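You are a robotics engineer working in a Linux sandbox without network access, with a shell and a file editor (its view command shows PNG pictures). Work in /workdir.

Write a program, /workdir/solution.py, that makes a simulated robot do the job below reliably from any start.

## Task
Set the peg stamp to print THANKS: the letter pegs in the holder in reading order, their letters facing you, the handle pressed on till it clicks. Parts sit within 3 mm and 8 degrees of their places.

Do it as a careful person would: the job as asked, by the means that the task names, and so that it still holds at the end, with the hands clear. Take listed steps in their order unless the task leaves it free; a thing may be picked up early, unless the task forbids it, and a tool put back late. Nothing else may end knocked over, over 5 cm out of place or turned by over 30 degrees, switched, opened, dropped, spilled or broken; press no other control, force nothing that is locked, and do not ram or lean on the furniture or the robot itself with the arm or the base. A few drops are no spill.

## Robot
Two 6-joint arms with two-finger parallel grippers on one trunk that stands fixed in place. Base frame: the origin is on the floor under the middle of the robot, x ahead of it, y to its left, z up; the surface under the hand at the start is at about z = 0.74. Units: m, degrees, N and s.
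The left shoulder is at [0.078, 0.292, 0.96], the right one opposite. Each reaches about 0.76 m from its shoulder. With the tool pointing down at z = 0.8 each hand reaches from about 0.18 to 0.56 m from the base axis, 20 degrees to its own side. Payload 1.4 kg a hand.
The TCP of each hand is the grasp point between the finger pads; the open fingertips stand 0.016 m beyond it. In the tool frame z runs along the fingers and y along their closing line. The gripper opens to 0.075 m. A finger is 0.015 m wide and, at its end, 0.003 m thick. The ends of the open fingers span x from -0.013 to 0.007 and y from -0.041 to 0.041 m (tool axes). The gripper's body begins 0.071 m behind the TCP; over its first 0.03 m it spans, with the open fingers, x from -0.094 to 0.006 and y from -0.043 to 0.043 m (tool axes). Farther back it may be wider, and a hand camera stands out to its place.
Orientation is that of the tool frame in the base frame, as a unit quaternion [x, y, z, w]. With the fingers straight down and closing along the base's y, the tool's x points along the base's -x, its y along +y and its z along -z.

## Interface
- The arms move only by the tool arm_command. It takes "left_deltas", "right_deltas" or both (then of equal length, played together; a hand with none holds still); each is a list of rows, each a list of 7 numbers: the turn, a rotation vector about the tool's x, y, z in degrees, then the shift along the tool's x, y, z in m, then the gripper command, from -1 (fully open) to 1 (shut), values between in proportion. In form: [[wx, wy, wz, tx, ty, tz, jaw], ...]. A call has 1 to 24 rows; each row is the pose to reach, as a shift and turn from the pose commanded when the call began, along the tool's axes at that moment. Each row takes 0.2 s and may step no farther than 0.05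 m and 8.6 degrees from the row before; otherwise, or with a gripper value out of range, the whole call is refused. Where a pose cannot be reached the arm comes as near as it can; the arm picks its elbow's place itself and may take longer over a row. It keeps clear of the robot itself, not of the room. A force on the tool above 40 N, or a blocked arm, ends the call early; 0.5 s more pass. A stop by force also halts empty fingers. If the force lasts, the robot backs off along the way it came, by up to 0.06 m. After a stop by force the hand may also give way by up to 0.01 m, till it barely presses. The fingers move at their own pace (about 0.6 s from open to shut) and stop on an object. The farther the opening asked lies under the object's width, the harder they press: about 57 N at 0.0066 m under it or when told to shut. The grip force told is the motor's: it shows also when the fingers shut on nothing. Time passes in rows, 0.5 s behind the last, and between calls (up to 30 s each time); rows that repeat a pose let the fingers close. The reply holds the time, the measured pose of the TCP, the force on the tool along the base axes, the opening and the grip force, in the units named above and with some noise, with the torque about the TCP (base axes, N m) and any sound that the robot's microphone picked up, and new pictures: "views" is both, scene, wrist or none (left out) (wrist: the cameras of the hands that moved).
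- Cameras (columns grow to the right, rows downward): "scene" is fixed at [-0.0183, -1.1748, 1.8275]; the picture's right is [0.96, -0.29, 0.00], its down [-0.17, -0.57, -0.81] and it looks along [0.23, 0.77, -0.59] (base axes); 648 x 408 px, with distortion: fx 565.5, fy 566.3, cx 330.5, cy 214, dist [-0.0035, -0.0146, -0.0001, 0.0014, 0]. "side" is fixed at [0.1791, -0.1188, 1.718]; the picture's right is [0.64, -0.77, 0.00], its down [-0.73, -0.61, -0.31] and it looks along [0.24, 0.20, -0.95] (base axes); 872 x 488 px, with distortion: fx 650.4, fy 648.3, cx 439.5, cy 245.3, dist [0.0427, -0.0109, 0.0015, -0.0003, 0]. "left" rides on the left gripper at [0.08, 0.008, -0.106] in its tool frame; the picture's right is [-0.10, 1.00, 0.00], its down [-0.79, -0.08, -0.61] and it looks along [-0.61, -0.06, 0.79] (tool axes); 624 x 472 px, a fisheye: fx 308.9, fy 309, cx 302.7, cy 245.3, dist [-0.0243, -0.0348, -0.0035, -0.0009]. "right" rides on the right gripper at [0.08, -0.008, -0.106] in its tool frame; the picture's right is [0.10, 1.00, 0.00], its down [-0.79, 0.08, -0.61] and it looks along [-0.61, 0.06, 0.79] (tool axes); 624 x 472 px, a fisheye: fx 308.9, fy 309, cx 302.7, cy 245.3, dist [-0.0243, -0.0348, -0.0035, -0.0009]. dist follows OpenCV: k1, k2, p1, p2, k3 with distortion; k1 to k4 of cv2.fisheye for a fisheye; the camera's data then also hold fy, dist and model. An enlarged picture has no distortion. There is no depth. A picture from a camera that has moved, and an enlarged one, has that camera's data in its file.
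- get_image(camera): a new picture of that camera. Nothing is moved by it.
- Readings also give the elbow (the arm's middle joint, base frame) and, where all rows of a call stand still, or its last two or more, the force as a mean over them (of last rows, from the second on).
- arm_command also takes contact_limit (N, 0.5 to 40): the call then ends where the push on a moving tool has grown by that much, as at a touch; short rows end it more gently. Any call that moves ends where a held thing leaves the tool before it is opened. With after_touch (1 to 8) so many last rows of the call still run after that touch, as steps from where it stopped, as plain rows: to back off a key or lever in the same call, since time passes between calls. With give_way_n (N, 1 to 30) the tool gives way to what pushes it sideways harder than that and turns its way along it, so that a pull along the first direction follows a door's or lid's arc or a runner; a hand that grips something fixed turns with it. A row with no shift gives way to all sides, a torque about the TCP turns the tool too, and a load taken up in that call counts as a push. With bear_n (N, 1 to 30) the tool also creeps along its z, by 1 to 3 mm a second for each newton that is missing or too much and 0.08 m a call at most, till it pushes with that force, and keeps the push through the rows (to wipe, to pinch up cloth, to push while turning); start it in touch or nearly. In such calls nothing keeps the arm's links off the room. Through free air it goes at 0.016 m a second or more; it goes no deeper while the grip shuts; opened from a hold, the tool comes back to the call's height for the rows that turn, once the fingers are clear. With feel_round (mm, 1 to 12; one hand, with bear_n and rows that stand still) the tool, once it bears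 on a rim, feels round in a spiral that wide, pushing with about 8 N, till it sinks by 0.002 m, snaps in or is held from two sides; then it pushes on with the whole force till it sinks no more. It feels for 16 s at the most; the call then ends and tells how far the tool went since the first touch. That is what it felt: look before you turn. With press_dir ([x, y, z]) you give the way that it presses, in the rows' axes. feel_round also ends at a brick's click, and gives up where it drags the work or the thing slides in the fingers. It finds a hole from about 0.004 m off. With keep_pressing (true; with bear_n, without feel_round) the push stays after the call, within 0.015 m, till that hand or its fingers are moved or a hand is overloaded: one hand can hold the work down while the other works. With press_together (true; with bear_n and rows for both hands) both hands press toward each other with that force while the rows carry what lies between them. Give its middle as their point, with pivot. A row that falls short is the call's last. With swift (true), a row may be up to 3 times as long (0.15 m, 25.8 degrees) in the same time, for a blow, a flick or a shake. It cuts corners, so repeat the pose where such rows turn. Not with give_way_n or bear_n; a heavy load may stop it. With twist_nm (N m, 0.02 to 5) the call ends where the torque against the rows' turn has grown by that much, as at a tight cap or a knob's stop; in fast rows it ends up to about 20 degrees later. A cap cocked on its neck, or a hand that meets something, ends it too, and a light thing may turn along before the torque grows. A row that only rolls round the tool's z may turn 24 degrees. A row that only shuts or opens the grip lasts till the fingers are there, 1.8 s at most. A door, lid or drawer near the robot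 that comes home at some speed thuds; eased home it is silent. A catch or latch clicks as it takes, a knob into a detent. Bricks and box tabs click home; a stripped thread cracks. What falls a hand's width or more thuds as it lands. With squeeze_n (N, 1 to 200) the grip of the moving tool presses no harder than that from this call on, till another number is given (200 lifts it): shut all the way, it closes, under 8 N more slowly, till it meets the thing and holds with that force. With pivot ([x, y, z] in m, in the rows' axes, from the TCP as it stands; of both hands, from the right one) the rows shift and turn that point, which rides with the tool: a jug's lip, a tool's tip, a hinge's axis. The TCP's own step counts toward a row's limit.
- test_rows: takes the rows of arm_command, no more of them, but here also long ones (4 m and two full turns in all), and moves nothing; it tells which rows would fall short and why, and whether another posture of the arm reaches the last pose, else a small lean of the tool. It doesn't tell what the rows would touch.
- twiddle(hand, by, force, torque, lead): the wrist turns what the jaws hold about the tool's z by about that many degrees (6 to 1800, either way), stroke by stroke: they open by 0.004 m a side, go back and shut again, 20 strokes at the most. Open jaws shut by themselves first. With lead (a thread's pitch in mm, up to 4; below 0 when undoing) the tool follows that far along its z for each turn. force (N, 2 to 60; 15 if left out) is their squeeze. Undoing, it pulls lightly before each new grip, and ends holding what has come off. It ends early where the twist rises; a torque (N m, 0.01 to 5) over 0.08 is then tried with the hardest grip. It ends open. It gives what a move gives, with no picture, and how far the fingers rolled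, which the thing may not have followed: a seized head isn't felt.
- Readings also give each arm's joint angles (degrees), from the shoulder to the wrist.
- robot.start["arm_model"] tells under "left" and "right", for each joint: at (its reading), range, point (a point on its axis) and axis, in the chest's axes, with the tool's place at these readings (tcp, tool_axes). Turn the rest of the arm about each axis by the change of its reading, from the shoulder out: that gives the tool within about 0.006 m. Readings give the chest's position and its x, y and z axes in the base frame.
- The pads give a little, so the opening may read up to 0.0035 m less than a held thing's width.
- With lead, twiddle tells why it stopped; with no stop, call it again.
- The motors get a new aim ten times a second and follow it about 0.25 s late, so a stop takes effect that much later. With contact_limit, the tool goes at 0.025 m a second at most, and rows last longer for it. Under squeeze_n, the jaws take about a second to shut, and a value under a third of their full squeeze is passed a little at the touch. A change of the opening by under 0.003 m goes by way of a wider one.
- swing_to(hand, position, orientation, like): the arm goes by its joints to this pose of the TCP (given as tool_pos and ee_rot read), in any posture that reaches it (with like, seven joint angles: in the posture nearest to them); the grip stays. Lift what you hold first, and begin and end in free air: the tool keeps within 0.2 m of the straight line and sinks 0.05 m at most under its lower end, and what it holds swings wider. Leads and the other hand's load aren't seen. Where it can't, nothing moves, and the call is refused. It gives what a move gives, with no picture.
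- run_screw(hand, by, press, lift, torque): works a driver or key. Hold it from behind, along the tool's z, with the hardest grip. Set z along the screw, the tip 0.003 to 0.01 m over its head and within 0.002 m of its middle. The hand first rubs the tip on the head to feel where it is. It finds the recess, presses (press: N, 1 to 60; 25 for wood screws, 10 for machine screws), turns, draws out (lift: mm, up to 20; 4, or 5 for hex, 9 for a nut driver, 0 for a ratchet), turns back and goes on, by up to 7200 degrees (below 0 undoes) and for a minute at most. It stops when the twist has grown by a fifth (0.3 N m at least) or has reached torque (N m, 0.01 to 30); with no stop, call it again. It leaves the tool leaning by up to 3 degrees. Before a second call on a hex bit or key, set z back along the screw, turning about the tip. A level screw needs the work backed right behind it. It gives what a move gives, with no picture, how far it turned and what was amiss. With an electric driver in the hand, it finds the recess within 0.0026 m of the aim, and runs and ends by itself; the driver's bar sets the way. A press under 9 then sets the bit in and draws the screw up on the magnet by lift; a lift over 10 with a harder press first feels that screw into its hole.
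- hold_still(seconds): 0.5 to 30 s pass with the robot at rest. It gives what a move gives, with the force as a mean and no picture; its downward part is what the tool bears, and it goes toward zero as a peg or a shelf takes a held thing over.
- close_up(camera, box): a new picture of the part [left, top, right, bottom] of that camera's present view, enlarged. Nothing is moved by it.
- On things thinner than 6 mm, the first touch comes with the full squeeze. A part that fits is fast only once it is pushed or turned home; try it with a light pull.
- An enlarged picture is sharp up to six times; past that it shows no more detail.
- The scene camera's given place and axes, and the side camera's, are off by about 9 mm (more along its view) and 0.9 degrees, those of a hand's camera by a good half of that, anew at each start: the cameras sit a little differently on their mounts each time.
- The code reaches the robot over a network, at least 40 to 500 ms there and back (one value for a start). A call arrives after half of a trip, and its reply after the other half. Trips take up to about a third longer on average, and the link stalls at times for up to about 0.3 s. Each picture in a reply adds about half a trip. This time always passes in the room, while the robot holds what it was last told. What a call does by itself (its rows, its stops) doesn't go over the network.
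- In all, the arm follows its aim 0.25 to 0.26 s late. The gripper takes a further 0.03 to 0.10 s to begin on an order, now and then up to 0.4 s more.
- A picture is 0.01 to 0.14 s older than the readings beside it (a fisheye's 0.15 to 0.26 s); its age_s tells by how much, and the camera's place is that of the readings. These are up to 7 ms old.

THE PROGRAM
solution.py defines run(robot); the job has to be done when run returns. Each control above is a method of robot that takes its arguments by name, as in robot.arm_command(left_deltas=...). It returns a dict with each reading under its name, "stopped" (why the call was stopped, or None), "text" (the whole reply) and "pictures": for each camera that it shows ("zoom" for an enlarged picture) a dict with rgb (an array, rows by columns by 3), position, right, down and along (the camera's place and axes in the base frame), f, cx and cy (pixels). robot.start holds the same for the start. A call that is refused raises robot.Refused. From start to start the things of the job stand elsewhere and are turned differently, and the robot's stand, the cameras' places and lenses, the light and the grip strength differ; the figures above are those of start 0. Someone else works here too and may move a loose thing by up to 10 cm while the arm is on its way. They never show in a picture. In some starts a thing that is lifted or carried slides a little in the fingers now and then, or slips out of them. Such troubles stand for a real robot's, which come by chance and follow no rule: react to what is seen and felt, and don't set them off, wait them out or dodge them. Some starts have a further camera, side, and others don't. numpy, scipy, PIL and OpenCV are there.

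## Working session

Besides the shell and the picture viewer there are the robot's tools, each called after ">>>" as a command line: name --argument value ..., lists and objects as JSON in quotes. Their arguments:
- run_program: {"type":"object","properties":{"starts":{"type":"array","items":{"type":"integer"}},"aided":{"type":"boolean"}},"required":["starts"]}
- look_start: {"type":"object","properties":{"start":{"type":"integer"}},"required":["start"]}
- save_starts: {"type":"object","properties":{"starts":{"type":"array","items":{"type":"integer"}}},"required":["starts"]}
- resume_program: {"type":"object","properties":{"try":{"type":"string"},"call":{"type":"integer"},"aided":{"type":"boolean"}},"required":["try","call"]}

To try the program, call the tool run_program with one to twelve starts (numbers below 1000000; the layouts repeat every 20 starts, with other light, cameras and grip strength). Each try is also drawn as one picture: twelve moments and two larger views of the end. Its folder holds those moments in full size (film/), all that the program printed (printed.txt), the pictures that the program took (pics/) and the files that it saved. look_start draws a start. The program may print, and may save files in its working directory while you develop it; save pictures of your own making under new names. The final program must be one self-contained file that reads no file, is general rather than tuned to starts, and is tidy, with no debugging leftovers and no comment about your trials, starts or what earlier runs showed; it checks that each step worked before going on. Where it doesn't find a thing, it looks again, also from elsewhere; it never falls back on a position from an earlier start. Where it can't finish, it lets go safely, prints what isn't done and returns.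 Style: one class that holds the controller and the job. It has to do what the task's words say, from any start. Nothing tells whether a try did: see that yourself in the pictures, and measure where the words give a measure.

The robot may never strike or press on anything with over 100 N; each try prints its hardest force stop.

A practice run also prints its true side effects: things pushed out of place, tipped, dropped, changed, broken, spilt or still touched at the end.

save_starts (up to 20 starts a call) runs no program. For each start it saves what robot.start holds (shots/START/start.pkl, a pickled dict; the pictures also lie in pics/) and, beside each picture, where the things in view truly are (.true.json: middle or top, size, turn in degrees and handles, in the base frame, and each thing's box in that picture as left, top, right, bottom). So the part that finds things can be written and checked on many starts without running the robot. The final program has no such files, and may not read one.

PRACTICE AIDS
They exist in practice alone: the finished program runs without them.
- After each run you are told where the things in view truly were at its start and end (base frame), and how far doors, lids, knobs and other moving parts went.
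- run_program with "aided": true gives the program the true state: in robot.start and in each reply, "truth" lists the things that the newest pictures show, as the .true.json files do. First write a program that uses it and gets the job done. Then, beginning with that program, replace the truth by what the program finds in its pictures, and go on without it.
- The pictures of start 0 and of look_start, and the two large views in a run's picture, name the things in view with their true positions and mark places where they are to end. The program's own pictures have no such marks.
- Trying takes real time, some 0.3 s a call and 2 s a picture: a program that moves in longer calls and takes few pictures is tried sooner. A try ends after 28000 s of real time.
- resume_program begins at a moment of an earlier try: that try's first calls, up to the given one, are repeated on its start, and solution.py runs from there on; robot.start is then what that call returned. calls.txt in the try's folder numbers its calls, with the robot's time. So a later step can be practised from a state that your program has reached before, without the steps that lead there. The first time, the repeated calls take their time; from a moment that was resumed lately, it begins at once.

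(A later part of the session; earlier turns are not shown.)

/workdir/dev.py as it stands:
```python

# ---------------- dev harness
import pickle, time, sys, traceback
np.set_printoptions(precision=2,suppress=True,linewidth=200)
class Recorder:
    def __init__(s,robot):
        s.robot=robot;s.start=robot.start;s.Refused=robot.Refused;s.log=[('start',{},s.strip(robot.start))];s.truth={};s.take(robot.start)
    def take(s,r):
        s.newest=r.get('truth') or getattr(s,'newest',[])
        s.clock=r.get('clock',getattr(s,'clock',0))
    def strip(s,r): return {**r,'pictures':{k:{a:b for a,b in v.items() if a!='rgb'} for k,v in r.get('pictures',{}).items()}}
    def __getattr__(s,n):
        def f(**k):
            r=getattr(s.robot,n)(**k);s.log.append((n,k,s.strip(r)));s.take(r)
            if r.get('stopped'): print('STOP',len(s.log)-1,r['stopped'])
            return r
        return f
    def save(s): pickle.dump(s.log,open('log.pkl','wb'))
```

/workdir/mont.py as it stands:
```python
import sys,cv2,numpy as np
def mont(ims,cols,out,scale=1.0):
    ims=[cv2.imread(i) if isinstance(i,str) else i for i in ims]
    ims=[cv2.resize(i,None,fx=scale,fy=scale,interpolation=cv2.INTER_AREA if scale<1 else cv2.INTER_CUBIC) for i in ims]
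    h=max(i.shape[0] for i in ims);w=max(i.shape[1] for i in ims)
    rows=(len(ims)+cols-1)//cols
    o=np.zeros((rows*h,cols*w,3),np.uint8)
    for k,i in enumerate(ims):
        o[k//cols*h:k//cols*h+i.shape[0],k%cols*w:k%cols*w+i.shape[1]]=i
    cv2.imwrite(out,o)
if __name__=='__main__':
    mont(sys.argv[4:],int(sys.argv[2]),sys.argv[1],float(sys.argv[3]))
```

```bash
cd /workdir && wc -l p/*.py dev.py rp.py && cat p/a_geometry.py p/b_shapes.py
```

```text
  168 p/a_geometry.py
  163 p/b_shapes.py
  287 p/c_vision.py
  362 p/d_robot.py
   73 p/e_find.py
   18 dev.py
   54 rp.py
 1125 total
"""Sets the peg stamp to THANKS and presses its handle on.

Both wrist cameras first look at the holder from several sides, which gives the arms' joint and camera errors
and shows where everything lies. Each part is then measured by fitting its outline to enlarged pictures, moved
in as few grasps as reach and room allow, steered into its place by sight, and checked there.
"""
import itertools
from types import SimpleNamespace

import cv2
import numpy as np
from scipy import ndimage
from scipy.optimize import least_squares
from scipy.spatial import ConvexHull
from scipy.spatial.transform import Rotation
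from scipy.special import expit

MM = 1e-3
DEG = np.pi / 180
TABLE = 0.74
UP = np.array([0.0, 0.0, 1.0])
WORD = "THANKS"


# ---------------------------------------------------------------- poses (4 x 4 matrices, also stacked)

def norm(v):
    return np.linalg.norm(v, axis=-1)


def unit(v):
    return v / (norm(v)[..., None] + 1e-12)


def shift(x, y=None, z=None):
    v = np.asarray(x, float) if y is None else np.stack(np.broadcast_arrays(x, y, z), -1)
    pose = np.tile(np.eye(4), v.shape[:-1] + (1, 1))
    pose[..., :3, 3] = v
    return pose


def turn(axis, angle):
    angle = np.asarray(angle, float)
    i, j = (axis + 1) % 3, (axis + 2) % 3
    pose = np.tile(np.eye(4), angle.shape + (1, 1))
    pose[..., i, i] = pose[..., j, j] = np.cos(angle)
    pose[..., j, i], pose[..., i, j] = np.sin(angle), -np.sin(angle)
    return pose


def screw(x):
    """The pose with rotation vector x[:3] and shift x[3:]."""
    x = np.asarray(x, float)
    pose = shift(x[..., 3:])
    pose[..., :3, :3] = Rotation.from_rotvec(x[..., :3].reshape(-1, 3)).as_matrix().reshape(x.shape[:-1] + (3, 3))
    return pose


def unscrew(pose):
    turns = Rotation.from_matrix(pose[..., :3, :3].reshape(-1, 3, 3)).as_rotvec()
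    return np.concatenate([turns.reshape(pose.shape[:-2] + (3,)), pose[..., :3, 3]], -1)


def inverse(pose):
    back = np.zeros_like(pose)
    back[..., :3, :3] = np.swapaxes(pose[..., :3, :3], -1, -2)
    back[..., :3, 3:] = -back[..., :3, :3] @ pose[..., :3, 3:]
    back[..., 3, 3] = 1
    return back


def place(pose, points):
    """Points (n x 3) given in the frame of a pose, in the frame around it."""
    return points @ np.swapaxes(pose[..., :3, :3], -1, -2) + pose[..., None, :3, 3]


def apart(a, b):
    """Distance and angle between two poses."""
    step = unscrew(inverse(a) @ b)
    return norm(step[..., 3:]), norm(step[..., :3])


def between(a, b, count=40):
    """The straight way from one pose to another."""
    return a @ screw(np.linspace(0, 1, count)[:, None] * unscrew(inverse(a) @ b))


def grid(*axes):
    return np.array(list(itertools.product(*axes)), float)


def spread(degrees, millimetres):
    """Covariance of a screw from the standard deviations of its turn and shift."""
    return np.diag(np.r_[np.ones(3) * degrees * DEG, np.ones(3) * millimetres * MM] ** 2)


def seen_from(pose, covariance):
    """A covariance given along the outer axes, along the axes of the pose."""
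    axes = np.kron(np.eye(2), pose[:3, :3])
    return axes.T @ covariance @ axes


# ---------------------------------------------------------------- the arms

SIDES = {"left": 1.0, "right": -1.0}
JOINT_LOW = np.array([-148, -88, 24, -88, 2, -118]) * DEG
JOINT_HIGH = np.array([173, 118, 175, 88, 178, 118]) * DEG
JOINT_LAG = np.array([0.14, 0.4, 0.25, 0.18, 0.24, 0.22]) * DEG
JOINT_PLAY = np.array([0.1, 0.04, 0.04, 0.04, 0.04, 0.04]) * DEG
LINK_MASSES = [(1, 1.4, [0, 0, 0.13]), (2, 1.0, [0.12, 0, 0.05]), (3, 0.45, [0, 0, -0.05]),
               (4, 0.35, [0, 0, 0]), (5, 0.6, [0, 0, -0.08])]
DOWN = np.diag([-1.0, 1.0, -1.0, 1.0])
WRIST_TO_TOOL = shift(-0.044, 0, -0.1663) @ DOWN
WIDEST = 75 * MM

# An arm's errors: six joint offsets, six sags per N m, and the screw of its camera's mount.
ERROR_MEAN = np.r_[np.zeros(6), np.array([0, 0.07, -0.13, 0.55, 0.45, 0]) * DEG, np.zeros(6)]
ERROR_SPREAD = np.r_[np.array([1.5, 1.5, 1.5, 3, 3, 3, 0.01, 0.1, 0.1, 0.3, 0.3, 0.01, 0.5, 0.5, 0.5]) * DEG,
                     np.array([5, 5, 10]) * MM]


def links(side, q):
    """The frames of the six links, and that of the tool."""
    base = shift(0.06, 0.3 * side, 0.96) @ turn(2, -side * q[..., 0])
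    upper = base @ shift(0.02, 0, 0) @ turn(1, q[..., 1])
    fore = upper @ shift(0, 0, 0.264) @ turn(1, q[..., 2] - np.pi / 2)
    knuckle = fore @ shift(0.245, 0, 0.06) @ turn(1, q[..., 3] - np.pi / 2)
    wrist = knuckle @ shift(0, 0, -0.074) @ turn(0, side * (q[..., 4] - np.pi / 2))
    hand = wrist @ turn(2, side * q[..., 5])
    return base, upper, fore, knuckle, wrist, hand, hand @ WRIST_TO_TOOL


def solve(side, tool):
    """Joint angles for a pose of the tool; out of reach, the elbow comes out stretched and beyond its limit."""
    hand = tool @ inverse(WRIST_TO_TOOL)
    wrist = hand[..., :3, 3] - [0.06, 0.3 * side, 0.96]
    yaw = np.arctan2(wrist[..., 1], wrist[..., 0])
    axes = turn(2, -yaw) @ hand
    pitch = np.arctan2(axes[..., 0, 2], axes[..., 2, 2])
    lean = -np.arcsin(np.clip(axes[..., 1, 2], -1, 1))
    roll = np.arctan2(axes[..., 1, 0], axes[..., 1, 1])
    out = np.hypot(wrist[..., 0], wrist[..., 1]) - 0.02 + 0.074 * np.sin(pitch)
    high = wrist[..., 2] + 0.074 * np.cos(pitch)
    upper, fore = 0.264, np.hypot(0.245, 0.06)
    cosine = (out ** 2 + high ** 2 - upper ** 2 - fore ** 2) / (2 * upper * fore)
    bend = np.arccos(np.clip(cosine, -1, 1))
    shoulder = np.arctan2(out, high) - np.arctan2(fore * np.sin(bend), upper + fore * np.cos(bend))
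    elbow = bend + np.arctan2(0.06, 0.245)
    q = [-side * yaw, shoulder, elbow, pitch - shoulder - elbow + np.pi, side * lean + np.pi / 2, side * roll]
    return np.stack(q, -1)


def joint_errors(side, q, errors):
    """What the joints truly stand beyond their readings: offsets and the sag under the links' weight."""
    frames = links(side, q)
    torques = []
    for joint, (axis, sign) in enumerate(zip((2, 1, 1, 1, 0, 2), (-side, 1, 1, 1, side, side))):
        moment = sum(mass * (frames[link][..., :3, :] @ np.r_[middle, 1] - frames[joint][..., :3, 3])
                     for link, mass, middle in LINK_MASSES if link >= joint)
        torques.append(sign * (np.cross(moment, -9.81 * UP) * frames[joint][..., :3, axis]).sum(-1))
    return errors[:6] + errors[6:12] * np.stack(torques, -1)


def pointing(yaw, pitch, roll):
    """The tool pointing down, leaned ahead by pitch towards yaw and rolled about itself (degrees)."""
    return turn(2, yaw * DEG) @ turn(1, -pitch * DEG) @ turn(2, roll * DEG) @ DOWN


# ---------------------------------------------------------------- shapes (given in mm, kept in m)

def barrel(profile):
    """Corners of a turned body from (height, radius) pairs."""
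    return np.array([[radius * np.cos(a), radius * np.sin(a), z]
                     for z, radius in profile for a in np.arange(16) * np.pi / 8])


def stack_planes(pieces):
    """The planes of convex pieces as one array, short lists filled up with their last plane."""
    most = max(map(len, pieces))
    return np.array([np.r_[planes, np.repeat(planes[-1:], most - len(planes), 0)] for planes in pieces])


def edge_samples(a, b, normal, other, rounding, step):
    """Rows of point, tangent, the normals of both faces, edge radius and weight."""
    count = max(1, round(norm(b - a) / step))
    return [np.r_[(a + (b - a) * (k + 0.5) / count) * MM, unit(b - a), normal, other, rounding * MM,
                  norm(b - a) / count / step] for k in range(count)]


def make_shape(colour, pieces, step, marks=(), spots=()):
    """A body of convex pieces (corners, edge radius), with printed lines (a, b, normal) and coloured spots."""
    planes, edges = [], []
    for corners, rounding in pieces:
        hull = ConvexHull(corners)
        faces = hull.equations
        planes.append(faces[np.unique(faces.round(5), axis=0, return_index=True)[1]] * [1, 1, 1, MM])
        for face, k in itertools.product(range(len(faces)), range(3)):
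            beside = hull.neighbors[face, k]
            if beside > face and faces[face, :3] @ faces[beside, :3] < 0.99999:
                a, b = corners[np.delete(hull.simplices[face], k)]
                edges += edge_samples(a, b, faces[face, :3], faces[beside, :3], rounding, step)
    planes, edges = stack_planes(planes), np.array(edges)
    for near, far in ((6, 9), (9, 6)):
        probes = edges[:, :3] + 0.1 * MM * (edges[:, near:near + 3] - 0.3 * edges[:, far:far + 3])
        edges = edges[~((planes[..., :3] @ probes.T + planes[..., 3:]).max(1) < 0).any(0)]
    for a, b, normal in marks:
        edges = np.r_[edges, edge_samples(np.array(a), np.array(b), normal, normal, 0, step)]
    corners = np.concatenate([corners for corners, _ in pieces]) * MM
    boxes = np.array([[c.min(0), c.max(0)] for c, _ in pieces]) * MM
    return SimpleNamespace(colour=colour, planes=planes, edges=edges, corners=corners, boxes=boxes,
                           spots=[(name, points * MM) for name, points in spots])


def holder_shape():
    """The holder in its cradle: origin on the table, the row of sockets along y, the label facing -x."""
    pieces = [(grid([-13.3, 13.3], [-79, 79], [7.6, 28]), 1.2), (grid([-18.95, 18.95], [-84.55, 84.55], [0.4, 3.75]), 0.5)]
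    for end in (-1, 1):
        pieces.append((grid([-18.95, 18.95], [end * 79.55, end * 84.55], [0.4, 16.2]), 0.5))
        pieces.append((grid([-11.95, 11.95], [end * 83, end * 106.5], [0.4, 3.8]), 0.5))
        pieces += [(grid([side * 13.95, side * 18.95], [end * 45, end * 84.55], [0.4, 16.2]), 0.5) for side in (-1, 1)]
    label = [(-13.5, -25.1, 17.5), (-13.5, 25.1, 17.5), (-13.5, 25.1, 26.1), (-13.5, -25.1, 26.1)]
    return make_shape("holder", pieces, 2.5, [(label[k - 1], label[k], (-1, 0, 0)) for k in range(4)])


def board_shape(length, width, height):
    """A rack or the handle's rest: origin on the table, long along y."""
    return make_shape("brown", [(grid([-width / 2, width / 2], [-length / 2, length / 2], [0, height]), 0.8)], 5,
                      spots=[("brown", grid([-width / 3, width / 3], np.linspace(-0.45, 0.45, 6) * length, [height]))])


def peg_shape(letter):
    """A peg: origin in the middle of its coloured body, the dark foot below, the side letter facing -x."""
    shape = make_shape(letter, [(grid([-8, 8], [-8, 8], [-18.4, 18.4]), 1.0)], 1.5,
                       spots=[(letter, grid([-6, 6], [-6, 6], [-16, -8, 0, 8, 16]))])
    shape.skin = np.r_[grid([-8, 0, 8], [-8, 0, 8], [-18.4, -6, 6, 18.4]), grid([-5.5, 5.5], [-5.5, 5.5], [-23.6])] * MM
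    shape.boxes[0, 0, 2] = -23.6 * MM
    shape.rests = [UP, *np.eye(3)[:2], *-np.eye(3)]
    shape.sign = SimpleNamespace(colour=letter, size=18 * MM, heights=(10 * MM, 32 * MM), at=np.zeros(3))
    return shape


def handle_shape():
    """The handle: origin between the soles of its legs, the bar along y, the knob up, the pins down."""
    pieces = [(grid([-10.8, 10.8], [-79, 79], [22, 31.6]), 1.0),
              (barrel([(31, 9.1), (49.4, 8.25)]), 0),
              (barrel([(49.4, 8.25), (62.7, 14.8), (70.8, 14.5), (73.2, 12.8), (75.2, 8)]), 0)]
    pieces += [(grid([-11, 11], [end * 62.1, end * 78.2], [0, 23]), 1.0) for end in (-1, 1)]
    wood = np.r_[grid([-8, 8], np.linspace(-75, 75, 7), [27]), grid([-8, 8], [-70, 70], [3, 13])]
    knob = np.r_[grid([-8, 8], [-8, 8], [66]), grid([0], [0], [42, 52, 72])]
    shape = make_shape("wood knob", pieces, 2.5, spots=[("wood", wood), ("knob", knob)])
    shape.skin = np.r_[grid([-11, 11], np.linspace(-79, 79, 15), [22, 31.6]), grid([-11, 11], [-78, -62, 62, 78], [0, 11]),
                       grid([0], [-70, 70], [-11]), barrel([(62.7, 14.8), (73, 13)])[::2]] * MM
    shape.boxes = np.r_[shape.boxes, [[[-2.5 * MM, y - 2.5 * MM, -11 * MM], [2.5 * MM, y + 2.5 * MM, 0]] for y in (-0.07, 0.07)]]
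    shape.rests = [unit(np.array([side, 0, 0.06])) for side in (-1, 1)]
    shape.sign = SimpleNamespace(colour="knob", size=28 * MM, heights=(18 * MM, 45 * MM, 85 * MM), at=64 * MM * UP)
    return shape


# Cuts through a finger, in the tool's frame: z, front x, back x, inner y, outer y at the front and the back.
FINGER = np.array([[16, 6.7, -3, 0, 2.55, 1], [13.5, 7, -7.35, 0, 3, 2.2], [-12, 7, -25.9, 0, 7.55, 6],
                   [-35, 7, -51.7, 2.6, 17.2, 14], [-58, 7, -92, 2.6, 28, 22]])


def gripper_shape(opening):
    """The fingers and the plate behind them, as the hand's camera sees them."""
    cuts = [np.array([[front, inner, z], [front, outer, z], [back, inner, z], [back, thin, z]])
            for z, front, back, inner, outer, thin in FINGER]
    pieces = [((np.r_[a, b] + [0, opening / 2 / MM, 0]) * [1, side, 1], 0)
              for a, b in zip(cuts, cuts[1:]) for side in (-1, 1)]
    shape = make_shape("black", pieces + [(grid([-96, 8], [-68, 68], [-95, -55]), 0)], 2)
    shape.edges = shape.edges[shape.edges[:, 2] > -34.5 * MM]
    return shape


def hand_balls(opening):
    """Balls (x, y, z, radius) that fill the fingers, the gripper's body and its camera."""
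    balls = []
    for z in (14.5, 10, 5, -1, -8, -16, -25, -35, -46):
        _, front, back, inner, outer, _ = [np.interp(-z, -FINGER[:, 0], column) for column in FINGER.T]
        radius = (outer - inner) / 2
        for x in np.linspace(back + radius, front - radius, 2 + int((front - back) / (5 + 2 * radius))):
            balls += [[x, side * (opening / 2 / MM + inner + radius), z, radius] for side in (-1, 1)]
    half = max(46, 30 + opening / 2 / MM) - 12
    balls += [[x, y, z, 14] for x, y, z in grid(np.linspace(-84, -4, 5), np.linspace(-half, half, 5), [-68])]
    balls += [[x, y, -86, 14] for x, y in grid([-84, -44, -4], [-half, 0, half])]
    balls += [[-44, 0, -120, 34], [10, 0, -125, 12], [35, 0, -125, 12], [60, 0, -125, 14], [90, 0, -121, 28]]
    return np.array(balls) * MM


# Balls on the wrist and the forearm: link, x, y, z, radius.
ARM_BALLS = [(4, 0, 0, 0, 0.04), (4, 0.05, 0, 0, 0.036), (4, -0.05, 0, 0, 0.036), (3, 0, 0, 0, 0.045),
             (2, 0.18, 0, 0.06, 0.04), (2, 0.11, 0, 0.06, 0.04)]
HOLDER = holder_shape()
BOARDS = [board_shape(160, 56, 20), board_shape(176, 44, 18)]
PARTS = {**{letter: peg_shape(letter) for letter in WORD}, "handle": handle_shape()}


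def resting(shape, pose):
    """The pose laid flat on the table if it is nearly so, else None."""
    up = max((pose[:3, :3] @ rest for rest in shape.rests), key=lambda v: v[2])
    flat = pose.copy()
    flat[:3, :3] = Rotation.from_rotvec(np.cross(up, UP)).as_matrix() @ pose[:3, :3]
    sink = place(flat, shape.skin)[:, 2].min() - TABLE
    return shift(0, 0, -sink) @ flat if up[2] > np.cos(5 * DEG) and -9 * MM < sink < 4.5 * MM else None


def keep_out(pose, *boxes):
    """A thing that is only kept clear of, from the lowest and highest corners of its boxes."""
    return SimpleNamespace(pose=pose, shape=SimpleNamespace(boxes=np.array(boxes, float)))


def clearance(points, radii, things, far=0.03):
    """The least gap, up to far, between balls (points: ... x n x 3) and the boxes of the things."""
    flat = points.reshape(-1, 3)
    radii = np.broadcast_to(radii, points.shape[:-1]).ravel()
    gaps = np.full(len(flat), far)
    for thing in things:
        boxes = thing.shape.boxes
        bounds = place(thing.pose, grid(*np.c_[boxes[:, 0].min(0), boxes[:, 1].max(0)]))
        near = np.arange(len(flat))
        for axis in (2, 1, 0):
            reach = np.ptp(bounds[:, axis]) / 2 + far + radii[near]
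            near = near[np.abs(flat[near, axis] - bounds[:, axis].mean()) < reach]
        local = place(inverse(thing.pose), flat[near])
        for low, high in boxes:
            beyond = np.maximum(low - local, local - high)
            gap = norm(np.maximum(beyond, 0)) + np.minimum(beyond.max(-1), 0) - radii[near]
            gaps[near] = np.minimum(gaps[near], gap)
    return gaps.reshape(points.shape[:-1]).min(-1)
```

```bash
cd /workdir && cat p/c_vision.py
```

```text
# ---------------------------------------------------------------- pictures

# Hue, its tolerance, least and most saturation, least and most brightness: logarithms against the table's white.
COLOURS = {
    "T": (27, 13, 0.24, 0.72, -1.6, 1), "H": (-80, 10, 0.33, 3, -1.8, 1), "A": (-137, 22, 0.28, 3, -1.8, 1),
    "N": (130, 22, 0.25, 3, -1.8, 1), "K": (-46, 12, 0.45, 3, -1.1, 1), "S": (62, 13, 0.33, 3, -1.5, 1),
    "knob": (18, 16, 0.6, 3, -3, 0), "wood": (-54, 13, 0.2, 0.65, -1.2, 1), "brown": (-35, 17, 0.22, 0.9, -2.2, -0.4),
    "holder": (65, 55, 0.05, 0.42, -3, -0.45), "black": (0, 999, -1, 0.3, -4, -0.85),
    "table": (0, 999, -1, 0.12, -0.45, 1),
}
FISHEYE_EDGE = 1.03


def project(lens, points):
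    """Pixels of points given in the camera's frame."""
    x, y, z = np.moveaxis(points, -1, 0)
    if lens.dist is None:
        scale = 1 / np.maximum(z, 1e-3)
    else:
        radius = np.hypot(x, y) + 1e-12
        angle = np.minimum(np.arctan2(radius, z), 1.3)
        scale = angle * np.polyval(np.r_[lens.dist[::-1], 1], angle ** 2) / radius
    return np.stack([lens.cx + lens.f * scale * x, lens.cy + lens.fy * scale * y], -1)


def sample(image, uv):
    """The image's values at these pixels."""
    flat = uv.reshape(-1, 2).astype(np.float32)
    padded = np.resize(flat, (len(flat) // 1024 + 1, 1024, 2))
    values = cv2.remap(image, padded, None, cv2.INTER_LINEAR, borderMode=cv2.BORDER_REPLICATE)
    return values.reshape((-1,) + image.shape[2:])[:len(flat)].reshape(uv.shape[:-1] + image.shape[2:])


def framed(lens, points, uv):
    """Whether points (camera frame) at these pixels lie within the picture."""
    inside = (np.abs(uv - lens.size / 2) < lens.size / 2 - 4).all(-1)
    return inside & (points[..., 2] > np.cos(FISHEYE_EDGE) * norm(points))


def likeness(rgb, names):
    """From 0 to 1, how well colours (as shares of the table's white) fit one of the named ones."""
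    logs = np.log(rgb)
    red, blue = logs[..., 0] - logs[..., 1], logs[..., 2] - logs[..., 1]
    hue, saturation = np.degrees(np.arctan2(blue, red)), np.hypot(red, blue)
    light = logs[..., 1] + np.maximum(np.maximum(red, blue), 0)
    best = 0
    for name in names.split():
        middle, tolerance, pale, rich, dark, bright = COLOURS[name]
        fits = expit((tolerance - np.abs((hue - middle + 180) % 360 - 180)) / 2.5)
        fits *= expit((saturation - pale) / 0.025) * expit((rich - saturation) / 0.03)
        best = np.maximum(best, fits * expit((light - dark) / 0.08) * expit((bright - light) / 0.08))
    return best


def table_white(rgb):
    """The colour of the lit table, from colours most of which are the table's; its tint from those not clipped."""
    light = rgb.mean(1)
    plain = rgb[(light > np.percentile(light, 35)) & (rgb.max(1) <= max(250, np.percentile(rgb.max(1), 42)))]
    return np.median(plain / plain.mean(1, keepdims=True), 0) * np.percentile(light, 80)


def blocked(planes, eye, points, far=1.0, grow=0.0):
    """Whether the way from the eye to each point, drawn out to far times its length, meets a convex piece."""
    height = (planes[..., :3] @ eye + planes[..., 3] - grow)[..., None]
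    slope = planes[..., :3] @ (points - eye).T
    entering = slope < 0
    reached = -height / np.where(entering, np.minimum(slope, -1e-12), np.maximum(slope, 1e-12))
    return (np.where(entering, reached, 0).max(1) < np.where(entering, far, np.minimum(reached, far)).min(1)).any(0)


def hidden(view, points, things):
    """Whether the gripper or one of the things stands between the camera and points in the base frame."""
    covered = np.zeros(len(points), bool)
    for thing in [*view.screens, *things]:
        local = place(inverse(thing.pose), np.r_[view.pose[None, :3, 3], points])
        bounds = thing.shape.corners
        middle, radius = bounds.mean(0), norm(np.ptp(bounds, axis=0))
        near = norm(np.cross(unit(local[1:] - local[0]), middle - local[0])) < radius
        covered[near] |= blocked(thing.shape.planes, local[0], local[1:][near], grow=1.5 * MM)
    return covered


def clear_mask(view):
    """Where, in a fisheye picture at a quarter of its size, the gripper does not cover the room."""
    angles = grid(np.arange(-1.1, 1.1, 0.008), np.arange(-0.85, 0.85, 0.008))
    rays = np.c_[unit(angles) * np.sin(norm(angles))[:, None], np.cos(norm(angles))]
    uv = project(view, rays)
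    free = framed(view, rays, uv) & ~hidden(view, place(view.pose, rays), [])
    mask = np.zeros(view.size[::-1] // 4, np.uint8)
    mask[tuple((uv[free, ::-1] // 4).astype(int).T)] = 1
    return cv2.erode(mask, np.ones((3, 3))).astype(np.float32)


def colours_at(view, points):
    """The colours at points of the base frame in a fisheye picture, and whether it shows them."""
    uv = project(view, place(inverse(view.pose), points))
    return sample(view.image, uv), sample(view.clear, uv / 4 - 0.4)


def vote(views, colour, points, unseen=0.0):
    """How well points have a colour in all the pictures that show them."""
    total, count = 0.3 * unseen, 0.3
    for view in views:
        rgb, shown = colours_at(view, points)
        total, count = total + shown * likeness(rgb, colour), count + shown
    return total / count


def presence(views, shape, poses, unseen=0.0):
    """How well the pictures show the shape's colours where they would be at these poses."""
    return np.mean([vote(views, colour, place(poses, spots), unseen).mean(-1) for colour, spots in shape.spots], 0)


def best_views(views, points, count):
    """The fisheye views that show these points most fully and nearest."""
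    merit = [colours_at(view, points)[1].mean() ** 2 / norm(view.pose[:3, 3] - points.mean(0)) for view in views]
    return [views[k] for k in np.argsort(merit)[::-1][:count] if merit[k] > 0]


def agreement(views, points):
    """How alike the fine pattern at these points (... x n x 3) looks in the different pictures."""
    total = squares = count = 0
    for view in views:
        grey = np.log(view.image.mean(-1))
        pattern = np.clip(cv2.GaussianBlur(grey, (0, 0), 2) - cv2.GaussianBlur(grey, (0, 0), 7), -0.15, 0.15)
        uv = project(view, place(inverse(view.pose), points))
        shown = sample(cv2.erode(view.clear, np.ones((5, 5))), uv / 4 - 0.4) > 0.5
        values = sample(pattern, uv) * shown
        total, squares, count = total + values, squares + values ** 2, count + shown
    return (total ** 2 - squares).sum(-1) / ((squares * np.maximum(count - 1, 0)).sum(-1) + 2)


def patches(views, colour, height, width, length, yaws, count):
    """The poses of the best rectangles of a colour at a height above the table."""
    cell = 4 * MM
    xs, ys = np.arange(0.12, 0.82, cell), np.arange(-0.56, 0.56, cell)
    points = np.stack(np.meshgrid(xs, ys, [TABLE + height], indexing="ij"), -1)[:, :, 0]
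    votes = vote(views, colour, points).astype(np.float32)
    half = int(np.hypot(width, length) / 2 / cell) + 5
    offsets = np.stack(np.mgrid[-half:half + 1, -half:half + 1], -1) * cell
    scores = []
    for yaw in yaws:
        beyond = (np.abs(offsets @ turn(2, yaw)[:2, :2]) - [width / 2, length / 2]).max(-1)
        inner, rim = beyond < 0, np.abs(beyond - 12 * MM) < 6 * MM
        scores.append(cv2.filter2D(votes, -1, inner / inner.sum() - rim / rim.sum(), borderType=cv2.BORDER_CONSTANT))
    best, poses = np.max(scores, 0), []
    for _ in range(count):
        i, j = np.unravel_index(best.argmax(), best.shape)
        if best[i, j] > 0.08:
            poses.append(shift(points[i, j]) @ turn(2, yaws[np.array(scores)[:, i, j].argmax()]))
            best[(np.abs(place(inverse(poses[-1]), points)[..., :2]) < [width, length * 0.6 + 0.01]).all(-1)] = 0
    return poses


def outline(shape, pose, view, things):
    """The shape's edges that a view shows: point, tangent, outward direction, whether on the rim, weight."""
    eye = (inverse(pose) @ view.pose)[:3, 3]
    edges = shape.edges
    sight = unit(eye - edges[:, :3])
    facing = (edges[:, 6:9] * sight).sum(1), (edges[:, 9:12] * sight).sum(1)
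    bend = (edges[:, 6:9] * edges[:, 9:12]).sum(1)
    rim = facing[0] * facing[1] < 0
    keep = rim | (np.minimum(*facing) > 0.15) & ((bend < 0.5) | (bend > 0.99999))
    edges, sight, bend, rim = edges[keep], sight[keep], bend[keep, None], rim[keep]
    middle = edges[:, 6:9] + edges[:, 9:12]
    outward = unit(np.cross(edges[:, 3:6], sight))
    outward *= np.where((outward * middle).sum(1) < 0, -1, 1)[:, None]
    points = edges[:, :3] + edges[:, 12:13] * (np.where(rim[:, None], outward, unit(middle)) - middle / (1 + bend))
    local = place(inverse(view.pose) @ pose, points)
    keep = framed(view, local, project(view, local)) & ~hidden(view, place(pose, points), things)
    keep &= ~blocked(shape.planes, eye, edges[:, :3] + 0.1 * MM * unit(middle))
    rim &= ~blocked(shape.planes, eye, edges[:, :3] + MM * outward, far=9.0)
    return points[keep], edges[keep, 3:6], outward[keep], rim[keep], edges[keep, 13]


def hunt(shape, pose, views, things, doubt, random):
    """A pose, drawn from around the given one, whose rim best borders the shape's colour."""
    for scale, depth in ((1.2, 5 * MM), (0.7, 3.5 * MM), (0.4, 2.5 * MM), (0.2, 1.5 * MM)):
        steps = scale * random.multivariate_normal(np.zeros(6), doubt, 400)
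        poses, contrast = pose @ screw(steps), np.zeros(len(steps))
        for view in views:
            points, _, outward, rim, _ = outline(shape, pose, view, things)
            some = np.flatnonzero(rim)[::rim.sum() * len(views) // 120 + 1]
            for side in (-1, 1):
                uv = project(view, place(inverse(view.pose) @ poses, points[some] + side * depth * outward[some]))
                contrast -= side * likeness(sample(view.image, uv), shape.colour).sum(1)
        pose = pose @ screw(steps[np.argsort(-contrast)[:5]].mean(0))
    return pose


def match(shape, pose, view, things, reach):
    """For each edge point shown, the way in pixels to the picture's edge and its slopes by the shape's screw."""
    points, tangents, outward, rim, weights = outline(shape, pose, view, things)
    if reach > 1.6 * MM:
        points, tangents, outward, weights, rim = (a[rim] for a in (points, tangents, outward, weights, rim))
    local = inverse(view.pose) @ pose
    uv = project(view, place(local, points))
    motion = np.stack([project(view, place(local, points + 1e-6 * axis)) - uv for axis in np.eye(3)], 1) / 1e-6
    along = unit((tangents[:, None] @ motion)[:, 0])
    across = along[:, ::-1] * [1, -1]
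    across *= np.where(((outward[:, None] @ motion)[:, 0] * across).sum(1) < 0, -1, 1)[:, None]
    scale = view.f / norm(local[:3, 3])
    span = max(2.0, reach * scale)
    steps = np.arange(-int(span) - 5, int(span) + 6.0)
    lines = uv[:, None] + steps[:, None] * across[:, None]
    rgb = np.mean([sample(view.image, lines + k * along[:, None]) for k in (-1.2, 0, 1.2)], 0)
    like, tone = likeness(rgb, shape.colour), np.sqrt(rgb)
    change = norm(tone[:, 3:-1] - tone[:, 1:-3])
    before, here, after = change[:, :-2], change[:, 1:-1], change[:, 2:]
    fall = np.clip(like[:, :-6] + like[:, 1:-5] - like[:, 5:-1] - like[:, 6:], 0, 2) / 2
    trust = np.where(rim[:, None], fall + (0.03 if reach > 1.6 * MM else 0.2), 0.5)
    quality = np.minimum(here / 0.12, 1 + here) * (here >= before) * (here > after) * trust
    best = np.arange(len(uv)), np.argmax(quality * np.exp(-0.5 * (steps[3:-3] / (0.6 * span)) ** 2), 1)
    peak = (before - after)[best] / np.minimum((before - 2 * here + after)[best], -1e-9)
    slopes = (motion @ across[..., None])[..., 0]
    return SimpleNamespace(way=steps[3:-3][best[1]] + np.clip(peak / 2, -0.5, 0.5), span=span, rim=rim,
                           slopes=np.c_[np.cross(points, slopes), slopes], quality=np.minimum(quality[best], 1),
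                           weights=weights, noise=max(0.5, 0.12 * MM * scale), coloured=fall[best])


def fit(shape, pose, views, things, doubt, expected=None, slack=spread(0.25, 0.7), reaches=(5, 3, 1.5, 1, 0.7)):
    """The pose at which the shape's edges lie on those in the views.

    doubt is the covariance of the expected pose, slack that of each view's own error. The result tells the
    covariance that is left, the share of the rim that was found (score) and how much of the rim shows (seen).
    """
    expected = pose if expected is None else expected
    count = len(views)
    prior = np.kron(np.eye(count + 1), np.linalg.inv(slack))
    prior[:6, :6] = np.linalg.inv(doubt)
    own = np.zeros((count, 6))
    for reach in reaches:
        matches = [match(shape, pose @ screw(x), view, things, reach * MM) for x, view in zip(own, views)]
        slopes = np.concatenate([np.kron(np.r_[1, pick], m.slopes) for pick, m in zip(np.eye(count), matches)])
        way, span, noise, quality, weights, rim, coloured = (
            np.concatenate([np.broadcast_to(getattr(m, name), m.way.shape) for m in matches])
            for name in ("way", "span", "noise", "quality", "weights", "rim", "coloured"))
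        offset, step = np.r_[unscrew(inverse(expected) @ pose), own.ravel()], np.zeros(len(prior))
        for k in range(6):
            misses = (way - slopes @ step) / np.maximum(noise, 0.5 * span * 0.6 ** k)
            trust = 0.25 * quality * weights / (1 + misses ** 2) ** 2 / np.maximum(noise, 0.2 * span) ** 2
            information = slopes.T @ (slopes * trust[:, None]) + prior
            step = np.linalg.solve(information, slopes.T @ (trust * way) - prior @ offset)
        pose, own = pose @ screw(step[:6]), own + step[6:].reshape(-1, 6)
    found = (np.abs(way - slopes @ step) < 2 * noise) & (quality > 0.15)
    seen = weights @ rim
    return SimpleNamespace(pose=pose, doubt=np.linalg.inv(information)[:6, :6], seen=seen,
                           score=weights @ (found & rim) / (seen + 3), coloured=weights @ (coloured * rim) / (seen + 3))


# The letters' strokes in mm, right and up from their middle.
STROKES = {
    "T": [[(-4, 4.5), (4, 4.5)], [(0, 4.5), (0, -4.6)]],
    "H": [[(-3.6, -4.6), (-3.6, 4.6)], [(3.6, -4.6), (3.6, 4.6)], [(-3.6, 0), (3.6, 0)]],
    "A": [[(-4.1, -4.6), (0, 4.8), (4.1, -4.6)], [(-2.7, -1.9), (2.7, -1.9)]],
    "N": [[(-3.6, -4.6), (-3.6, 4.6), (3.6, -4.6), (3.6, 4.6)]],
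    "K": [[(-3.6, -4.6), (-3.6, 4.6)], [(3.4, 4.6), (-3.4, -1.2)], [(-1, 0.4), (4, -4.6)]],
    "S": [[(3.5, 3), (2.4, 4.3), (0, 4.6), (-2.7, 4.1), (-3.4, 2.5), (-2.5, 1), (2.6, -0.8), (3.7, -2.5), (2.8, -4.1),
           (0, -4.6), (-2.8, -4.2), (-3.9, -2.6)]],
}
PEG_TURNS = np.array([turn(2, k * np.pi / 2) @ turn(0, flip) for flip in (0, np.pi) for k in range(4)])


def letter_evidence(letter, pose, views, things):
    """For each of the eight ways to turn a peg into itself, how well the views show its two letters there."""
    drawing = np.zeros((131, 131), np.float32)
    for stroke in STROKES[letter]:
        cv2.polylines(drawing, [np.int32(65 + 10 * np.array(stroke))], False, 1.0, 21)
    ink = cv2.GaussianBlur(drawing, (0, 0), 5)[::5, ::5].ravel()
    up, right = grid(*[np.linspace(-6.5, 6.5, 27)] * 2).T
    faces = [(np.c_[up + 0.2, -right, np.full(len(up), 18.4)], UP),
             (np.c_[np.full(len(up), -8), -right, up + 9.7], -np.eye(3)[0])]
    evidence = np.zeros(len(PEG_TURNS))
    for (k, turned), (points, normal), view in itertools.product(enumerate(pose @ PEG_TURNS), faces, views):
        facing = turned[:3, :3] @ normal @ unit(view.pose[:3, 3] - pose[:3, 3])
        if facing > 0.2:
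            points = place(turned, points * MM)
            local = place(inverse(view.pose), points)
            uv = project(view, local)
            shown = framed(view, local, uv) & ~hidden(view, points, things)
            if shown.mean() > 0.5:
                logs = np.log(sample(view.image, uv[shown]))
                seen = np.clip(norm(logs - np.median(logs, 0)) / 0.7, 0, 1)
                evidence[k] += min(1, 2.5 * facing) * (ink[shown] @ (2 * seen - ink[shown])) / (ink @ ink)
    return evidence
```

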